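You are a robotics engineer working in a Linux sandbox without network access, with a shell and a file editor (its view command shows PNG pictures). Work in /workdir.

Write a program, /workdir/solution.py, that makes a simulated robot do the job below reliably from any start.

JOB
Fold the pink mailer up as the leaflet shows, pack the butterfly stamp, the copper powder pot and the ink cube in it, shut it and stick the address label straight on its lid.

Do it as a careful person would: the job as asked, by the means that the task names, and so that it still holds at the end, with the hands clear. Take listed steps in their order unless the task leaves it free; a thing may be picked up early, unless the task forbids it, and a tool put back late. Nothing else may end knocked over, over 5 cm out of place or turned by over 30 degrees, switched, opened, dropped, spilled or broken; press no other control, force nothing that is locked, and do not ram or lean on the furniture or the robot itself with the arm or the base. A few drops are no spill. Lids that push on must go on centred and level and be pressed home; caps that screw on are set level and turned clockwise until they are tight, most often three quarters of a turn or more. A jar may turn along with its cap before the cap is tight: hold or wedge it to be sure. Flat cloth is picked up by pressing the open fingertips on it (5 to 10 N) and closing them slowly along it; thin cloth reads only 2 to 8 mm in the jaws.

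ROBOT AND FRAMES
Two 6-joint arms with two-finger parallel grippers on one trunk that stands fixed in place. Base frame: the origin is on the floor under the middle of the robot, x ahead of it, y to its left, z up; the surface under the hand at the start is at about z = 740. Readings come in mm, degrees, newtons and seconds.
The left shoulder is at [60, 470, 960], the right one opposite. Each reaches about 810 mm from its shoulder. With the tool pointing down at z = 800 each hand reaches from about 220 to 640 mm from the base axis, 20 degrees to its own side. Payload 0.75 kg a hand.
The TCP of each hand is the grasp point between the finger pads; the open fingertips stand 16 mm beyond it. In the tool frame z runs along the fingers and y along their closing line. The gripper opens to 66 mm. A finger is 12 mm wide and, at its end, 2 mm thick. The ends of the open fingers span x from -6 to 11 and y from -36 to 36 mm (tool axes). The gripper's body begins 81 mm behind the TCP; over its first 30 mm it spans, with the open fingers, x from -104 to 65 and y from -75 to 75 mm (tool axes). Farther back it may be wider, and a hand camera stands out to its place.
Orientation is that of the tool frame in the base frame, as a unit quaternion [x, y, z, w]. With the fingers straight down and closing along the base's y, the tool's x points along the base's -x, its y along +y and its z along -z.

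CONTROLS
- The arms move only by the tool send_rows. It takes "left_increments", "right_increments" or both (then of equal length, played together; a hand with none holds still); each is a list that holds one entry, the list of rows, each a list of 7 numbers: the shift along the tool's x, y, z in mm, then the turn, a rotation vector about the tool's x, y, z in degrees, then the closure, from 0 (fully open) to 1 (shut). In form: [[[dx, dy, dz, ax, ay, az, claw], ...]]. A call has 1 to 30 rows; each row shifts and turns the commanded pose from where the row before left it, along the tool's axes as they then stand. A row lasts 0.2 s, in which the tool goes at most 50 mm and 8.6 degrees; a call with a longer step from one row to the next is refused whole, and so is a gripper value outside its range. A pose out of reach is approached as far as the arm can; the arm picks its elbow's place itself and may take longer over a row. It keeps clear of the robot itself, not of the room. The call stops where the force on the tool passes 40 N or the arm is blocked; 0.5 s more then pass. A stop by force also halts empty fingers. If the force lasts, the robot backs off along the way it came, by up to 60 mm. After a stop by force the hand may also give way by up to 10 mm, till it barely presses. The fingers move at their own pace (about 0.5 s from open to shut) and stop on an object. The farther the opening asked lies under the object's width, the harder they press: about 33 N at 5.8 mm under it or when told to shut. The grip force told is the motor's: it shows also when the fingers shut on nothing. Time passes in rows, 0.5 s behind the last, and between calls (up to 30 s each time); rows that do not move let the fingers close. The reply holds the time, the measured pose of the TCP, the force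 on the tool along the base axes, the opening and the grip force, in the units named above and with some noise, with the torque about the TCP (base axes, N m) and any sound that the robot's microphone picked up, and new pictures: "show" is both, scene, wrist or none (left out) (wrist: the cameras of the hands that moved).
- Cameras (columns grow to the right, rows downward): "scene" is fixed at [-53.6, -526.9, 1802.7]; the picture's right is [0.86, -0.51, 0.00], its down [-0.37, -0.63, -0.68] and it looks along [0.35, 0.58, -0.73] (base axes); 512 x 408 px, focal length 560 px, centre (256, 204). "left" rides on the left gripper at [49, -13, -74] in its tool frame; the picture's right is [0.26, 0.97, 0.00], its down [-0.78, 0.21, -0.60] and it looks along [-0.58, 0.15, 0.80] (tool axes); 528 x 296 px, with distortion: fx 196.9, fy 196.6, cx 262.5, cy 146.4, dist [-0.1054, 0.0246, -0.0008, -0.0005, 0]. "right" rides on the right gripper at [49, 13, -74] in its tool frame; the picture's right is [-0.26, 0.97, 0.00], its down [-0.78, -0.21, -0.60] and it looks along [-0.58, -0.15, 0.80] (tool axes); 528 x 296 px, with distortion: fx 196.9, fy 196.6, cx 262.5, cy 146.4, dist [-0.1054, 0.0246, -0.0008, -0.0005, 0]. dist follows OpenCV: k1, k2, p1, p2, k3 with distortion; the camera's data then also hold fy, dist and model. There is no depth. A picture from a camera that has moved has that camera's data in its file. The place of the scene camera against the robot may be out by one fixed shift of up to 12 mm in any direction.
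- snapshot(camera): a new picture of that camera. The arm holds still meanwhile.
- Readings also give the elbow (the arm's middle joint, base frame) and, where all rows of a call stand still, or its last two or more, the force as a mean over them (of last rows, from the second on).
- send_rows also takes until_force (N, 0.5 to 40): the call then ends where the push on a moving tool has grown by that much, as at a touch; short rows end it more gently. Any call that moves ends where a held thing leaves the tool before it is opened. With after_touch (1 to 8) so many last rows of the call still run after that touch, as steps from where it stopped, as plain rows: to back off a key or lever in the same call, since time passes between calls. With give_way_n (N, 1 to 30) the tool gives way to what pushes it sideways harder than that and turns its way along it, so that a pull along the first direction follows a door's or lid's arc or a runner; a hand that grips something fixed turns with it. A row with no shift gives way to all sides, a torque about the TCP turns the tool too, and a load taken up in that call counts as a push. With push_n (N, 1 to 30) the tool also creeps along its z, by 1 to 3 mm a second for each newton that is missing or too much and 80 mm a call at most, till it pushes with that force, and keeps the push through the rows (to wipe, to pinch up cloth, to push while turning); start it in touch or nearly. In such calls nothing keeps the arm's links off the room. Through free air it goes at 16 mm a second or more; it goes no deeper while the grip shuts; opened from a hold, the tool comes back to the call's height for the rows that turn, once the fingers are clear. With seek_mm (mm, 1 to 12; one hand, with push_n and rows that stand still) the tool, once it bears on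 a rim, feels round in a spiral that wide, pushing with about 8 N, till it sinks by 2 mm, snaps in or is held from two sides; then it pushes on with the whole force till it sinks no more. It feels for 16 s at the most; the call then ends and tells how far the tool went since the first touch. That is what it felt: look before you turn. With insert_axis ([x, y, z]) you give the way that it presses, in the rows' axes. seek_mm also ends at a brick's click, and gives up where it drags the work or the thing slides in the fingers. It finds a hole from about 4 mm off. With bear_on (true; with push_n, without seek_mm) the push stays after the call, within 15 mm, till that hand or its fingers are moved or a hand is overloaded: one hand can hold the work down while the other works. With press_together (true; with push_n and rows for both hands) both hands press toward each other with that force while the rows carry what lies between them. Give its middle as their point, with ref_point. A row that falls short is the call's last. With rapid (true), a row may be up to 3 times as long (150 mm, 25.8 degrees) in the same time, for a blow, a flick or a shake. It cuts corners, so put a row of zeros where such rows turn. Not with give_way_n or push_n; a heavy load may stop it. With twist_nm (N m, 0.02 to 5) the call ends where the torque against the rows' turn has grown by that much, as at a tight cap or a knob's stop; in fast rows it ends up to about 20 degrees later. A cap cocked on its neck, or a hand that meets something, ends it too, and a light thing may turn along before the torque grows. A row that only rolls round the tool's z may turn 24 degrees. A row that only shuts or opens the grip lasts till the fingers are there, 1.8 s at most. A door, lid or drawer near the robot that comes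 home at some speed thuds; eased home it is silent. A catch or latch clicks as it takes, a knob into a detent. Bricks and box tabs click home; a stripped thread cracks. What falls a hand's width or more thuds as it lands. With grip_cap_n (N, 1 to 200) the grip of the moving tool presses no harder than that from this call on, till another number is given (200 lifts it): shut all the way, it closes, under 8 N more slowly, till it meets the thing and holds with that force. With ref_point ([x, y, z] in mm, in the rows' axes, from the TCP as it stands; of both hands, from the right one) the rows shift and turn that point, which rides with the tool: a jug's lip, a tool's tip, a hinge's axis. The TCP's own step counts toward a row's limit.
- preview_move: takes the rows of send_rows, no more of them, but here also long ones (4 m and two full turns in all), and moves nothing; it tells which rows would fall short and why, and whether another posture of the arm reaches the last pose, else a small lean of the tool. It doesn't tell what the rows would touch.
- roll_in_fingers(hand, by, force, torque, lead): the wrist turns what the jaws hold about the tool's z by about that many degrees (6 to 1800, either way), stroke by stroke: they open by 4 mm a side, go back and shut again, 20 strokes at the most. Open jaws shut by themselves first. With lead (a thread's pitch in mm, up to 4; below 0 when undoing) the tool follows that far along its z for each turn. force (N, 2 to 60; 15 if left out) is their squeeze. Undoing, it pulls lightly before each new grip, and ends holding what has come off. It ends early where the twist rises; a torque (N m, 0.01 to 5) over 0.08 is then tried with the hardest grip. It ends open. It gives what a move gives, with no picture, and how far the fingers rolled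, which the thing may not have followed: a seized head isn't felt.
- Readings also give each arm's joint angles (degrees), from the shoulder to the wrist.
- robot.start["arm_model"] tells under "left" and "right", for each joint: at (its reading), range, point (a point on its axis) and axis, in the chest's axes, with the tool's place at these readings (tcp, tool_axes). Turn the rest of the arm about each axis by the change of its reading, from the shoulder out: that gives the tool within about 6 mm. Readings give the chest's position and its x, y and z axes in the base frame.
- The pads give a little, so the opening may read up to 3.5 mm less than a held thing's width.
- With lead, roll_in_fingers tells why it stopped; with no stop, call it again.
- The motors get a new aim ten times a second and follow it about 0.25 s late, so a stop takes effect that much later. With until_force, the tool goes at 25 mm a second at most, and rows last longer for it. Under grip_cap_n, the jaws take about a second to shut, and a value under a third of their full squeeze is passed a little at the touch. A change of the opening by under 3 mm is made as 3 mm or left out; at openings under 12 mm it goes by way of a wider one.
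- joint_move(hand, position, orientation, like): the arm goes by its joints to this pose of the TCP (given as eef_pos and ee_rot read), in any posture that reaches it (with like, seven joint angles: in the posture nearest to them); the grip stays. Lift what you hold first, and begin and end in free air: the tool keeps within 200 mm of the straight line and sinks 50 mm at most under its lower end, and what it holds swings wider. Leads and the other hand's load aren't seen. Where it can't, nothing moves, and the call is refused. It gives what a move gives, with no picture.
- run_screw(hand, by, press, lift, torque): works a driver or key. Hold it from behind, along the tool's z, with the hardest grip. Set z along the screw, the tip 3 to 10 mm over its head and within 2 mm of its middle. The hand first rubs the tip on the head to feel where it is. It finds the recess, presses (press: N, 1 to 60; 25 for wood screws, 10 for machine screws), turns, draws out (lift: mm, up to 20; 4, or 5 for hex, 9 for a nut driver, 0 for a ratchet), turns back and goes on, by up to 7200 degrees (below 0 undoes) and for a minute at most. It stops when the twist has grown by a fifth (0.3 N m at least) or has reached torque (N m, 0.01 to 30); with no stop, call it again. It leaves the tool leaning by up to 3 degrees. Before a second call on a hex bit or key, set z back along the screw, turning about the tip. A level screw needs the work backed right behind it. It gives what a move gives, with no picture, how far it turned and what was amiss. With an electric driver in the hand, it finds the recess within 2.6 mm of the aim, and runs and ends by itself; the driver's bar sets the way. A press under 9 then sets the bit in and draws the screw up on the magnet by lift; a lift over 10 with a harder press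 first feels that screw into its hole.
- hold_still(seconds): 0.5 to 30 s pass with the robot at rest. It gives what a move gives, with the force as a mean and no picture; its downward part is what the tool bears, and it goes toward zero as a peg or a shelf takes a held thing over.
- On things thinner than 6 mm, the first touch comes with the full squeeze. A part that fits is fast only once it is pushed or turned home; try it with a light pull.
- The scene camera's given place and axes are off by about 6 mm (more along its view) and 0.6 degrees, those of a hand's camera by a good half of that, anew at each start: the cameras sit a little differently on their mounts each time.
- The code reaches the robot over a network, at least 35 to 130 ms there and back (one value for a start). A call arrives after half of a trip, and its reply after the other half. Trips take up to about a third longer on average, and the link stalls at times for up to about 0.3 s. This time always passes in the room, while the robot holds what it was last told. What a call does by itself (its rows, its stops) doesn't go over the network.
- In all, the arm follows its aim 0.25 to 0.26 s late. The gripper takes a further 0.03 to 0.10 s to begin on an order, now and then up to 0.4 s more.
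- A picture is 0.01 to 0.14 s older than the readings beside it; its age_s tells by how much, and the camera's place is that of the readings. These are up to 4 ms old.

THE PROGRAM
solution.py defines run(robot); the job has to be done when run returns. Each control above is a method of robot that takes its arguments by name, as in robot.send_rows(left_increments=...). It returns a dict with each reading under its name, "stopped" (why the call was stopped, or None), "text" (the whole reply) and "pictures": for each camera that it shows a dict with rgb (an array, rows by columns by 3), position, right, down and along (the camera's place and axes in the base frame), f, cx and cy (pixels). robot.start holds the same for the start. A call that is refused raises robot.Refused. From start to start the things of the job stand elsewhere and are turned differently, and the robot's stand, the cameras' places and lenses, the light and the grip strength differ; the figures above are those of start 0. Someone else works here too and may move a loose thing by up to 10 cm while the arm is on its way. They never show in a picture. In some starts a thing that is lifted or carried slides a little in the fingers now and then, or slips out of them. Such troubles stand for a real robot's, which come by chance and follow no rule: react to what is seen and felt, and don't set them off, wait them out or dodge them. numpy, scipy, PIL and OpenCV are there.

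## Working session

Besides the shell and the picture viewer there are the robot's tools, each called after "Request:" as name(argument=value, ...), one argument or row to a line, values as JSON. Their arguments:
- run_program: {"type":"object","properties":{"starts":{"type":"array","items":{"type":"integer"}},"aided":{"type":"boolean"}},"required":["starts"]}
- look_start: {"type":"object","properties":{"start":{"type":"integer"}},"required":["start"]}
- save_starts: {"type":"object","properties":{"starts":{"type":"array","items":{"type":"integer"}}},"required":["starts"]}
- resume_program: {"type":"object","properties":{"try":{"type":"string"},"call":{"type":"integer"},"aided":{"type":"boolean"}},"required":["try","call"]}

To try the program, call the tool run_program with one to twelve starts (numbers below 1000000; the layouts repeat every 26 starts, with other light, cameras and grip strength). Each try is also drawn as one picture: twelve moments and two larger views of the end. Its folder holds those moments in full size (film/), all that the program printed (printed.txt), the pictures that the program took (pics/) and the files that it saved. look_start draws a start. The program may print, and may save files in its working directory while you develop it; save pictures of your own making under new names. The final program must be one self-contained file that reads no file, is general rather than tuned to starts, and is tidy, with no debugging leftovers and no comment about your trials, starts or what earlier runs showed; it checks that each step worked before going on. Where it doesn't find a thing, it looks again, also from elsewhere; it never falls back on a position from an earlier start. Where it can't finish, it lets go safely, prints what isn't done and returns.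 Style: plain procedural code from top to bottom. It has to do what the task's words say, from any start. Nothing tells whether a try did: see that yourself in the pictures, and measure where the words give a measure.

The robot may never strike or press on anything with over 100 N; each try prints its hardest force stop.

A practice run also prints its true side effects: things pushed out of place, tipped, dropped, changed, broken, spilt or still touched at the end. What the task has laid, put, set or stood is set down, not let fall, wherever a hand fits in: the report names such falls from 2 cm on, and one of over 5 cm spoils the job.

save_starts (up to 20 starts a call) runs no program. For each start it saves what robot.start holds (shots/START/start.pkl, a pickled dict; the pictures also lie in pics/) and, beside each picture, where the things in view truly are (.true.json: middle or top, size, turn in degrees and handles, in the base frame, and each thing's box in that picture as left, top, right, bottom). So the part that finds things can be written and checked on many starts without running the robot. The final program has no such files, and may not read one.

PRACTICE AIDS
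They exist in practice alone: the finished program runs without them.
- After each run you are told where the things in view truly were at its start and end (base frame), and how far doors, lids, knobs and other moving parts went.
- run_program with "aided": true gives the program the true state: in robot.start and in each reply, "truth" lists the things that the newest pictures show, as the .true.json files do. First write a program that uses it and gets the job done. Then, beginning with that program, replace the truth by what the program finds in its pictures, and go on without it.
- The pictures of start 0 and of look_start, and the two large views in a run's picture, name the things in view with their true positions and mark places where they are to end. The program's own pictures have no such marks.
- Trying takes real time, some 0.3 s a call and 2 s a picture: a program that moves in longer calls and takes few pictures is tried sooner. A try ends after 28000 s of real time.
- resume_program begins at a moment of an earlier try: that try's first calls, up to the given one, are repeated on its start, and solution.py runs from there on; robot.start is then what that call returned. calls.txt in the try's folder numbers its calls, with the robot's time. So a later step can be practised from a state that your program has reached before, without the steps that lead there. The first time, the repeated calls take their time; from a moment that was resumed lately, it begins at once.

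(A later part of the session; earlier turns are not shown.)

```bash
cd /workdir && sed -n '/^def patch/,$p' src/b_vision.py; cat tmp/data.py; ls shots | tr '\n' ' '; ls runs/*/data.pkl | wc -l
```

```text
def patch(x0, x1, y0, y1):
    return [(x0, y0), (x1, y0), (x1, y1), (x0, y1)]


def ring(radius):
    return [(radius * cos(a), radius * sin(a)) for a in range(0, 360, 10)]


WOOD, SHADE, INK = (160, 125, 78), (105, 62, 72), (45, 42, 38)
BUTTERFLY = [(1, 1), (7, 12.5), (12, 15.5), (17, 16.3), (20.5, 12.5), (19.5, 6.5), (15.2, 0), (16.4, -7), (15, -13.3),
             (9.7, -16.3), (4.5, -13), (1, -4), (5, -12.3), (9.7, -14.5), (13.3, -12), (14.4, -6.7), (13.3, 0),
             (17.5, 7), (18.5, 12), (16.3, 14.4), (12, 14.3), (7.3, 11.8)]
# each thing from above: the radius that is compared, the grounds it may lie on, and its coloured shapes
LOOKS = {STAMP: (22, (WOOD, SHADE), [((190, 162, 110), patch(-25, 25, -20, 20)), ((145, 122, 84), ring(8)),
                                     (INK, patch(-1.4, 1.4, -7, 5)), (INK, BUTTERFLY),
                                     (INK, [(-x, y) for x, y in BUTTERFLY])]),
         POT: (28, (WOOD, SHADE), [((55, 55, 56), ring(22))]),
         CUBE: (26, (WOOD, SHADE), [((190, 186, 176), patch(-18, 18, -3, 18)), ((95, 93, 88), patch(-14, 14, 3, 11)),
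                                    ((80, 120, 165), patch(-18, 18, -18, -3))]),
         LABEL: (58, ((60, 62, 66), (215, 145, 160)),
                 [((225, 225, 222), patch(-35, 35, -45, 45)), ((150, 150, 150), patch(-30, 28, 31, 40)),
                  ((195, 195, 193), patch(-30, 10, -7, 25)), ((125, 125, 125), patch(-24, 24, -35, -18))])}
SURE = {STAMP: 0.42, POT: 0.58, CUBE: 0.48, LABEL: 0.66}  # the likeness from which a thing counts as found


def tones(rgb):
    """Brightness and two colour differences, on a logarithmic scale."""
    return np.log(rgb.astype(np.float32) + 15) @ np.float32([[0.2, 2, 0], [0.6, -2, -1.2], [0.2, 0, 1.2]])


def pattern(name, ground, yaw, step):
    """The tones of a thing on a ground, less their mean, with pixels `step` mm wide, and the disc that they fill."""
    radius, _, shapes = LOOKS[name]
    n = radius // step
    rgb = np.full((8 * n, 8 * n, 3), ground, np.uint8)
    for colour, outline in shapes:
        corners = np.array(outline) @ Rz(yaw)[:2, :2].T * 4 / step + 4 * n - 0.5
        cv2.fillPoly(rgb, [np.int32(np.round(corners))], colour)
    T = tones(cv2.GaussianBlur(shrunk(rgb, 4), (0, 0), 0.8))
    disc = (np.hypot(*np.mgrid[-n:n, -n:n] + 0.5) < n).astype(np.float32)
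    return (T - T[disc > 0].mean(0)) * disc[..., None], disc


def from_above(pic, middle, yaw, half):
    """The level plane round a point as the picture shows it, one pixel a millimetre."""
    c, C = camera(pic)
    P = middle + np.pad(np.mgrid[-half:half, -half:half].T + 0.5, ((0, 0), (0, 0), (0, 1))) @ Rz(yaw).T
    uv = np.float32(project(pic, (P - c) @ C) - 0.5)
    return cv2.remap(pic['rgb'], uv, None, cv2.INTER_LINEAR, borderMode=cv2.BORDER_REPLICATE)


def likeness(product, variance, T):
    """The correlation of a pattern with an image; faint contrast counts for less."""
    return product / np.sqrt((np.maximum(variance, 0) + 0.1 * np.sum(T ** 2)) * np.sum(T ** 2))


def in_sight(pic, middle, half):
    """Which points of a level grid, 2 mm fine, a picture shows from steeply above."""
    c, C = camera(pic)
    D = middle - c + np.pad(np.mgrid[-half:half + 1:2, -half:half + 1:2].T, ((0, 0), (0, 0), (0, 1)))
    uv, size = project(pic, D @ C), np.array(pic['rgb'].shape[1::-1])
    return (np.hypot(D[..., 0], D[..., 1]) < -1.4 * D[..., 2]) & (uv > 10).all(-1) & (uv < size - 10).all(-1)


def match(pic, name, middle, half):
    """How well a thing's top is matched in a picture within `half` of a point, and its middle and turn there."""
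    radius, grounds, _ = LOOKS[name]
    image, shown = tones(shrunk(from_above(pic, middle, 0, half + radius), 2)), in_sight(pic, middle, half)
    disc = pattern(name, grounds[0], 0, 2)[1]
    total = sum(cv2.matchTemplate(image[..., i], disc, cv2.TM_CCORR) ** 2 for i in range(3))
    variance = cv2.matchTemplate((image ** 2).sum(-1), disc, cv2.TM_CCORR) - total / disc.sum()
    options = []
    for ground in grounds:
        for yaw in range(0, 1 if name == POT else 360, 12):
            T = pattern(name, ground, yaw, 2)[0]
            scores = shown * likeness(cv2.matchTemplate(image, T, cv2.TM_CCORR), variance, T)
            _, value, _, corner = cv2.minMaxLoc(scores)
            options.append((value, corner, yaw, ground))
    value, corner, yaw, ground = max(options)
    T, disc = pattern(name, ground, 0, 1)

    def mismatch(x):
        seen = tones(from_above(pic, np.r_[x[:2], middle[2]], x[2], radius))[disc > 0]
        return -likeness(np.sum(seen * T[disc > 0]), np.sum((seen - seen.mean(0)) ** 2), T)

    x = np.r_[middle[:2] + 2 * np.array(corner) - half, yaw]
    fit = minimize(mismatch, x, method='Nelder-Mead',
                   options=dict(initial_simplex=x + np.eye(4, 3) * [2, 2, 6], xatol=0.1, fatol=1e-3))
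    return min(-fit.fun, value + 0.2), np.r_[fit.x[:2], middle[2]], fit.x[2]


def spot(name, h, top=None):
    """Look for a thing round a point, by default where it was last seen."""
    score, *seen = match(view(h), name, S['seen'][name][0] if top is None else top, 110)
    if score > SURE[name]:
        S['seen'][name] = tuple(seen)
    return score > SURE[name]
import pickle, glob, cv2, numpy as np
def load(run):
    d=glob.glob(f'/workdir/runs/{run}*')[0]; f=open(d+'/data.pkl','rb'); out=[]
    while True:
        try: r=pickle.load(f)
        except EOFError: return out
        for p in r['pics']: p['rgb']=cv2.imdecode(p.pop('png'),1)
        out.append(r)
0 1 10 1022 11 12 13 14 15 16 17 18 19 2 20 2000 2001 2002 2003 2004 2005 2006 2007 2008 2009 2010 2011 2012 2013 2014 2015 2016 2017 2018 21 22 23 24 25 3 4 5 6 7 8 9 108
```

```bash
cd /workdir && ls && wc -l src/*.py && cat src/a_motion.py
```

```text
__pycache__
b.sh
dev
m.png
mk.sh
mkfinal.py
pics
runs
shots
solution.py
src
start0
tmp
   459 src/a_motion.py
   489 src/b_vision.py
  1159 src/c_job.py
   196 src/dev.py
  2303 total
"""Fold the pink mailer, pack the stamp, the pot and the ink cube, shut the lid and stick the label on.

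The hands' cameras find the flat blank, and its outline serves to calibrate both arms. A model of the mailer's panels
is then fitted to new pictures after each fold. One hand holds the card while the other folds it, each crease well
past square, since the card springs back. The list in steps() is the plan; each step checks its result and is
repeated if need be.

Lengths are in mm, forces in N, and angles in degrees except those of the joints. The mailer's own frame has its
origin in the middle of the base, u across the width to the right and v toward the lid.
"""
import re

import cv2
import numpy as np
from scipy.optimize import least_squares, minimize
from scipy.spatial import cKDTree
from scipy.spatial.transform import Rotation

HANDS = ('left', 'right')
SIDE = {'left': -1, 'right': 1}
JOINTS = [0, 1, 3, 4, 5, 6]  # the joints that move, of the seven readings
STIFFNESS = np.array([137, 210, 315, 51, 106, 20]) * 1000.0  # N mm per radian
TABLE = 740.0
CARD = 2.8  # the card's thickness
TIP = np.array([4.0, 0.0, 16.0])  # between the fingertips, in the tool's frame
UP = np.array([0.0, 0.0, 1.0])
LID = 54.5  # v of the upright lid
FEEDER = 75.0  # height of the label in its feeder
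LABEL_U = 22.0  # u of the label's middle on the lid
TRUST = 12.0  # weight of what is expected of the mailer against what the pictures show
STAMP, POT, CUBE, LABEL, TRAY = 'butterfly stamp', 'copper powder pot', 'ink cube', 'address label', 'tray'
# size, usual place in the tray (u, v) and the fingertips' height over the thing's foot
ITEMS = {STAMP: dict(size=np.array([50.0, 40, 24]), goal=(28, 2), grip=8),
         POT: dict(size=np.array([44.0, 44, 36]), goal=(-34, 26), grip=11),
         CUBE: dict(size=np.array([36.0, 36, 21]), goal=(-30, -20), grip=8)}
# each thing as boxes (middle, half size) about the middle of its top; the tray's are about the middle of its base
SHAPES = {name: [(-item['size'] * UP / 2, item['size'] / 2)] for name, item in ITEMS.items()}
SHAPES[LABEL] = [((0, 40, -36), (63, 58, 40)), ((0, -29, -2), (36, 17, 3))]
SHAPES[TRAY] = [((0, 0, 28), (90, 53, 28)), ((0, 52, 105), (122, 2, 46)), ((0, 52, 178), (73, 2, 27))]
# the stages of the work, each with its own best place for the mailer
STAGES = ('left back ear', 'right back ear', 'back', 'front', 'right front ear', 'left front ear', 'right side',
          'left side', 'tray')
S = {}  # all that is known of the robot, the mailer and the other things


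class Failed(Exception):
    """A move or a step did not work."""


# ---------------------------------------------------------------- geometry and kinematics

def rotv(v):
    """The matrix of a rotation vector in radians."""
    a = float(np.sqrt(v[0] * v[0] + v[1] * v[1] + v[2] * v[2]))
    if a < 1e-12:
        return np.eye(3)
    x, y, z = v[0] / a, v[1] / a, v[2] / a
    c, s = np.cos(a), np.sin(a)
    k = 1 - c
    return np.array([[c + x * x * k, x * y * k - z * s, x * z * k + y * s],
                     [x * y * k + z * s, c + y * y * k, y * z * k - x * s],
                     [x * z * k - y * s, y * z * k + x * s, c + z * z * k]])


def logr(R):
    """The rotation vector of a matrix."""
    return Rotation.from_matrix(R).as_rotvec()


def Rz(angle):
    return rotv([0, 0, np.radians(angle)])


def sin(angle):
    return np.sin(np.radians(angle))


def cos(angle):
    return np.cos(np.radians(angle))


def wrap(angle):
    return (angle + 180) % 360 - 180


def heading(azimuth):
    return np.array([cos(azimuth), sin(azimuth), 0])


def square(M):
    """The rotation nearest to a matrix."""
    U, _, V = np.linalg.svd(np.asarray(M, float))
    return U @ V


def other(h):
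    return HANDS[1 - HANDS.index(h)]


def fk(arm, q):
    """Place and axes of the tool, and a point and the direction of each joint's axis."""
    R, t, points, axes = np.eye(3), np.zeros(3), [], []
    for i in range(6):
        p, a = R @ arm['point'][i] + t, R @ arm['axis'][i]
        points.append(p)
        axes.append(a)
        Q = rotv(a * (q[i] - arm['at'][i]))
        R, t = Q @ R, Q @ (t - p) + p
    return R @ arm['tcp'] + t, R @ arm['axes'], np.array(points), np.array(axes)


def ik(arm, p, R, q):
    """Joint angles near q for a pose, and by how much they miss it."""
    q = np.array(q, float)
    for _ in range(60):
        p0, R0, points, axes = fk(arm, q)
        e = np.r_[p - p0, 200 * logr(R @ R0.T)]
        if np.linalg.norm(e) < 0.03:
            break
        J = np.vstack([np.cross(axes, p0 - points).T, 200 * axes.T])
        d = np.linalg.solve(J.T @ J + 10 * np.eye(6), J.T @ e)
        q = np.clip(q + d * min(1, 0.3 / np.abs(d).max()), arm['range'][:, 0], arm['range'][:, 1])
    return q, np.linalg.norm(e)


def tips_at(arm, p, q):
    """The joint angles q with the first three changed so that the fingertips are at p."""
    q = q.copy()
    for _ in range(5):
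        tcp, R, points, axes = fk(arm, q)
        J = np.cross(axes[:3], tcp + R @ TIP - points[:3]).T
        q[:3] += np.linalg.solve(J.T @ J + 100 * np.eye(3), J.T @ (p - tcp - R @ TIP))
    return q


def stretched(h, p, R):
    """Hand axes leaned by up to a few degrees more where the arm would otherwise be too short."""
    d = p - 216 * R[:, 2] - S[h]['point'][1]
    axis = np.cross(R[:, 2], d / np.linalg.norm(d))
    return rotv(axis * np.clip(np.linalg.norm(d) - 590, 0, 20) / 216 / max(axis @ axis, 0.3)) @ R


def posture(h, p, R):
    """Joint angles that put the fingertips at p, with the elbow up and the wrist bent down."""
    arm, R = S[h], stretched(h, p, R)
    d = p - 216 * R[:, 2] - arm['point'][1]
    seed = np.array([SIDE[h] * np.arctan2(d[1], d[0]), 0.4, 1.6, 0, 1.0, 0])
    _, R0, _, axes = fk(arm, seed)
    seed[5] = logr(R0.T @ R)[2] * (axes[5] @ R0[:, 2])
    q, miss = ik(dict(arm, range=arm['range'] * [[1], [1], [1], [1], [1], [3]]), p - R @ TIP, R, seed)
    q[5] = np.radians(wrap(np.degrees(q[5])))
    if miss > 1 or q[2] < np.radians(20) or abs(q[5]) > np.radians(171):
        raise Failed('the %s hand cannot reach %s' % (h, np.round(p)))
    return q


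def hand_axes(azimuth, tilt, roll=0.0):
    """Tool leaning by `tilt` from plumb with its tip toward `azimuth`; roll 0 has the camera below the fingers."""
    return Rz(azimuth) @ rotv([0, -np.radians(tilt), 0]) @ np.diag([-1.0, 1, -1]) @ Rz(roll)


def hand_balls(h, width):
    """The hand as balls (x, y, z, radius) in the tool's frame."""
    finger = ((4, 2, 11, 5), (3, 7, -10, 10), (2, 11, -38, 16), (0, 10, -65, 20))
    return np.array([(x, k * (width / 2 + y), z, r) for k in (-1, 1) for x, y, z, r in finger]
                    + [(0, -54, -102, 23), (0, 54, -102, 23), (0, -25, -104, 28), (0, 25, -104, 28),
                       (-78, 0, -112, 30), (-45, 0, -135, 25), (50, 13 * SIDE[h], -80, 16),
                       (30, 13 * SIDE[h], -100, 14), (0, 0, -140, 38), (0, 0, -190, 36)], float)


# ---------------------------------------------------------------- moving the soft arms

def take(reply):
    """Note what a reply tells."""
    S['reply'] = reply
    S['clicked'] = S['clicked'] or 'click' in reply['text']
    for h in HANDS:
        arm = S[h]
        arm['read'] = np.array(reply[h + '_eef_pos']), Rotation.from_quat(reply[h + '_ee_rot']).as_matrix()
        arm['q'] = ik(arm, *arm['read'], np.radians(np.array(reply[h + '_joint angles'])[JOINTS]))[0]
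        arm['width'] = reply[h + '_gripper_width']
    return reply


def setup(robot):
    """Begin with the arms' models and readings, and nothing known of the things."""
    S.clear()
    S.update(robot=robot,
             place=np.array([370.0, 0, -90]),  # the mailer's x, y and yaw; until it is found, where the cameras look
             fold=dict.fromkeys(PANELS, 0.0),  # the angle of each panel's crease
             creases=[], latched=[],  # the creases that are being worked on, and those that can no longer move
             heel=0, clicked=False,  # how far the mailer is tipped sideways, and whether a tab has clicked home
             seen={},  # the middle of the top and the yaw of each thing outside the tray
             carrying=None, packed=[], goals={name: item['goal'] for name, item in ITEMS.items()})
    chest = np.array([0, 0, 960.0])
    for h in HANDS:
        model = robot.start['arm_model'][h]
        axis = np.array(model['axis'])[JOINTS]
        S[h] = dict(at=np.radians(np.array(model['at'])[JOINTS]), range=np.radians(np.array(model['range'])[JOINTS]),
                    point=np.array(model['point'])[JOINTS] + chest, axis=axis / np.linalg.norm(axis, axis=1)[:, None],
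                    tcp=np.array(model['tcp']) + chest, axes=square(np.array(model['tool_axes']).T),
                    zero=np.zeros(6), mount=np.zeros(6), bias=np.zeros(6), way=np.zeros(6), press=0.0, holds=None)
    take(robot.start)
    for h in HANDS:
        S[h].update(cmd=S[h]['read'], aim=S[h]['q'].copy(), opening=min(66.0, S[h]['width']))


def where(h, point=TIP):
    """Where a point of the hand is, and the hand's axes."""
    p, R = fk(S[h], S[h]['q'] + S[h]['zero'])[:2]
    return p + R @ point, R


def aimed(h):
    """Where the fingertips were sent to, and the hand's axes."""
    p, R = fk(S[h], S[h]['aim'] + S[h]['zero'])[:2]
    return p + R @ TIP, R


def fingertip(R, width, finger):
    """The inner edge of the lower (1) or upper (-1) fingertip in the tool's frame."""
    return TIP - [0, finger * np.sign(R[2, 1]) * width / 2, 0]


def key(p, R, width=None, press=0.0, finger=0):
    """A pose with the opening and the downward force wanted there; p places the middle of the tips or one of them."""
    if finger:
        p = p - R @ (fingertip(R, width, finger) - TIP)
    return np.asarray(p, float), R, width, float(press)


def between(h, keys, step, turn):
    """One key for each row on the way from the hand's aim through the given keys."""
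    way, marks = [aimed(h) + (S[h]['opening'], S[h]['press'])], [0.0]
    for p, R, width, press in keys:
        p0, R0, width0, press0 = way[-1]
        way.append((p, R, width0 if width is None else width, press))
        marks.append(marks[-1] + max(np.linalg.norm(p - p0) / step, np.degrees(np.linalg.norm(logr(R0.T @ R))) / turn,
                                     abs(press - press0) / 2.5, 1e-6))
    times = list(np.linspace(0, marks[-1], int(np.ceil(marks[-1])) + 1)[1:])
    if len(times) > 2 and step > 8:
        times[-1:] = marks[-1] - np.array([0.45, 0.15, 0.04, 0])
    rows = []
    for t in times:
        i = int(np.clip(np.searchsorted(marks, t), 1, len(marks) - 1))
        a, b, f = way[i - 1], way[i], (t - marks[i - 1]) / (marks[i] - marks[i - 1])
        rows.append((a[0] + f * (b[0] - a[0]), a[1] @ rotv(f * logr(a[1].T @ b[1])),
                     a[2] + f * (b[2] - a[2]), a[3] + f * (b[3] - a[3])))
    return rows


def solve(h, keys):
    """Joint readings, opening and press for each of a run of close keys."""
    arm, path = S[h], []
    q = arm['aim'] + arm['zero']
    for p, R, width, press in keys:
        before, R = q[3], stretched(h, p, R)
        q, miss = ik(arm, p - R @ TIP, R, q)
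        spin = q[3] - before - np.clip(q[3] - before, -0.15, 0.15)
        if abs(q[4]) < 0.2:  # the wrist is nearly straight: lean a little rather than spin the forearm
            q, miss = tips_at(arm, p, q + [0, 0, 0, -spin, q[4] * (np.cos(spin) - 1), spin]), 0
        if miss > 1 or q[2] < np.radians(20):
            raise Failed('the %s hand cannot reach %s' % (h, np.round(p)))
        path.append((q - arm['zero'], width, press))
    return path


def wind_up(arm, q, press):
    """How far the joints must be led beyond q for the fingertips to press down with that force."""
    p, R, points, axes = fk(arm, q)
    return np.cross(axes, p + R @ TIP - points) @ (-press * UP) / STIFFNESS


def give(h, force):
    """How far the fingertips must be led beyond a place to push there with that force."""
    p, R, points, axes = fk(S[h], S[h]['aim'])
    J = np.cross(axes, p + R @ TIP - points)
    return J.T @ (J @ force / STIFFNESS)


def friction(arm, q):
    """How far each joint trails its command."""
    p, _, points, _ = fk(arm, q)
    reach = np.linalg.norm((points[4] - points[1])[:2]) + 0.3 * np.linalg.norm((p - points[1])[:2])
    return np.radians([0.19, 0.0015 * reach - 0.02, 0.43, 0.14, 0.24, 0.21])


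def commands(h, path):
    """Commanded poses and closures along a path, with the joints' friction and the wanted press fed forward."""
    arm = S[h]
    goals, last = [], arm['aim'] + wind_up(arm, arm['aim'], arm['press'])
    for aim, width, press in path:
        q = aim + wind_up(arm, aim, press)
        arm['way'] = np.clip(arm['way'] + np.degrees(q - last) / 0.05, -1, 1)
        lead = arm['bias'] + arm['way'] * friction(arm, aim)
        claw = float(np.clip(1 - width / 66, 0, 1))
        if not goals:
            goals.append(fk(arm, last + lead)[:2] + (claw,))
        goals.append(fk(arm, q + lead)[:2] + (claw,))
        arm.update(aim=aim.copy(), opening=width, press=press)
        last = q
    return goals


def rows_to(h, p, R, claw):
    """Rows that take the commanded pose to a goal."""
    p0, R0 = S[h]['cmd']
    turn = logr(R0.T @ R)
    n = int(max(1, np.ceil(np.linalg.norm(p - p0) / 49), np.ceil(np.degrees(np.linalg.norm(turn)) / 8.5)))
    S[h]['cmd'] = (p, R)
    return [np.r_[(R0 @ rotv(turn * i / n)).T @ (p - p0) / n, np.degrees(turn) / n, claw].tolist() for i in range(n)]


def learn(arm, share):
    """Take a share of what the joints fall short of their aim as their bias."""
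    error = np.clip(arm['bias'] + share * (arm['aim'] - arm['q']), -0.04, 0.04) - arm['bias']
    arm.update(bias=arm['bias'] + error, aim=arm['aim'] - error)


def send(rows, **options):
    """Send rows for one or both hands and tell why they were stopped, if they were."""
    stopped = take(S['robot'].send_rows(**{h + '_increments': [r] for h, r in rows.items()}, **options))['stopped']
    if stopped:
        for h in HANDS:
            S[h]['cmd'] = S[h]['read']
    return stopped


def play(paths, free=False, **options):
    """Send equally long paths of one or both hands. A move through free air teaches the joints' bias."""
    before = {h: S[h]['q'].copy() for h in paths}
    goals = {h: commands(h, path) for h, path in paths.items()}
    k, n, stops = 0, max(len(g) for g in goals.values()), 0
    while k < n:
        rows, index = {h: [] for h in paths}, []
        while k < n and len(index) < 25:
            group = {h: rows_to(h, *goals[h][k]) for h in paths}
            m = max(len(g) for g in group.values())
            for h, g in group.items():
                rows[h] += g + [[0.0] * 6 + g[-1][6:]] * (m - len(g))
            index += [k] * m
            k += 1
        stopped = send(rows, **options)
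        if stopped:
            row, slipped = re.search(r'row (\d+)', stopped), 'left the tool' in stopped
            stops += 1 if slipped else 3  # card that slides off the fingers does no harm
            if not row or stops > 8 or (S['carrying'] if slipped else any(h + ' hand' in stopped for h in paths)):
                for h in paths:
                    S[h].update(aim=S[h]['q'].copy(), way=np.zeros(6), press=0.0)
                raise Failed(stopped)
            for h in set(HANDS) - set(paths):  # the hand that holds the mailer bears down anew
                if S[h]['press']:
                    glide(h, [key(*aimed(h), None, max(4, S[h]['press'] - 3))])
            k = index[int(row.group(1)) - 1]
    for h in paths:
        arm = S[h]
        if abs(arm['q'][3] - arm['aim'][3]) > 0.3:
            arm['aim'] = ik(arm, *fk(arm, arm['aim'])[:2], arm['q'])[0]
        if free:
            learn(arm, 0.8 * (np.abs(arm['way']) > 0.99) * ((arm['q'] - before[h]) * arm['way'] > np.radians(0.1)))


def glide(h, keys, step=5.0, turn=5.0, free=False):
    """Move on straight lines through keys, by at most `step` mm and `turn` degrees a row."""
    play({h: solve(h, between(h, keys, step, turn))}, free)


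def route(h, q0, goal):
    """Joint angles on the way from q0 to a key, the tips on the straight line, the wrist turning by its joints."""
    arm, (p, R) = S[h], goal[:2]
    q1, (tcp, R0) = posture(h, p, R), fk(arm, q0)[:2]
    p0, way = tcp + R0 @ TIP, []
    n = int(np.ceil(max(np.linalg.norm(p - p0) / 35, np.degrees(np.abs(q1 - q0).max()) / 7, 1)))
    for t in np.r_[np.arange(1, n), n - 0.45, n - 0.15, n - 0.04, n] / n:
        q = q0 + t * (q1 - q0)
        line = tips_at(arm, p0 + t * (p - p0), q)
        way.append(line if np.abs(line - q).max() < 0.6 and line[2] > np.radians(20) else q)
    return way


def astray(h, p, limit):
    """Tell whether a hand has come to rest far from a point; its next move then starts from where it is."""
    if np.linalg.norm(where(h)[0] - p) > limit:
        take(S['robot'].hold_still(seconds=0.5))
    if np.linalg.norm(where(h)[0] - p) <= limit:
        return False
    S[h].update(aim=S[h]['q'].copy(), cmd=S[h]['read'])
    return True


def travel(h, goal):
    """Go through free air to a key; the arm may fall short where its wrist straightens, and is then sent again."""
    arm, bias = S[h], S[h]['bias']
    width = arm['opening'] if goal[2] is None else goal[2]
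    for _ in range(3):
        play({h: [(q - arm['zero'], width, 0.0) for q in route(h, arm['aim'] + arm['zero'], goal)]}, True)
        if not astray(h, goal[0], 30):
            return
        arm['bias'] = bias
    raise Failed('the %s hand has not got to %s' % (h, np.round(goal[0])))


def settle(h, goal):
    """Glide through free air to a key and make up for what the joints fall short, unless something holds them up."""
    arm, bias = S[h], S[h]['bias']
    glide(h, [goal], 15, 7, True)
    for _ in range(2):
        miss = np.linalg.norm(where(h)[0] - goal[0])
        if miss < 1.5:
            return
        learn(arm, 0.5)
        glide(h, [goal], 4, 2, True)
        if np.linalg.norm(where(h)[0] - goal[0]) > max(0.75 * miss, 6):
            arm.update(aim=arm['aim'] + arm['bias'] - bias, bias=bias)
            glide(h, [goal], 4, 2)
            break
    if astray(h, goal[0], 22):
        raise Failed('the %s hand has not got to %s' % (h, np.round(goal[0])))


def over(goal, height):
    """The key straight above another, at least at that height over the table."""
    return (np.r_[goal[0][:2], max(TABLE + height, goal[0][2])],) + goal[1:3] + (0.0,)


def in_reach(h, goal):
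    """A key drawn toward the shoulder, should it lie beyond the arm's reach."""
    d = goal[0] - 216 * goal[1][:, 2] - S[h]['point'][1]
    return (goal[0] - d * max(0, 1 - 588 / np.linalg.norm(d)),) + goal[1:]


def rise(h, height=110.0):
    """Stop pressing and lift a hand to a height over the table."""
    here = key(*aimed(h))
    if S[h]['press'] or here[0][2] < TABLE + height - 5:
        glide(h, [here, in_reach(h, over(here, height))], 15, free=True)


def descend(h, goal, height=110.0):
    """Travel at a height to the place above a key and come down on it."""
    rise(h, height)
    travel(h, in_reach(h, over(goal, height)))
    settle(h, goal)


def grip(h, width, **options):
    """Open or shut the fingers where they are."""
    play({h: [(S[h]['aim'], width, S[h]['press'])]}, **options)


def let_go(h, width=26, back=60):
    """Open the fingers and draw them back along their length."""
    p, R = aimed(h)
    glide(h, [key(p, R)])
    grip(h, width, grip_cap_n=200)
    S[h]['holds'] = None
    glide(h, [key(p - back * R[:, 2], R)], 15)
```

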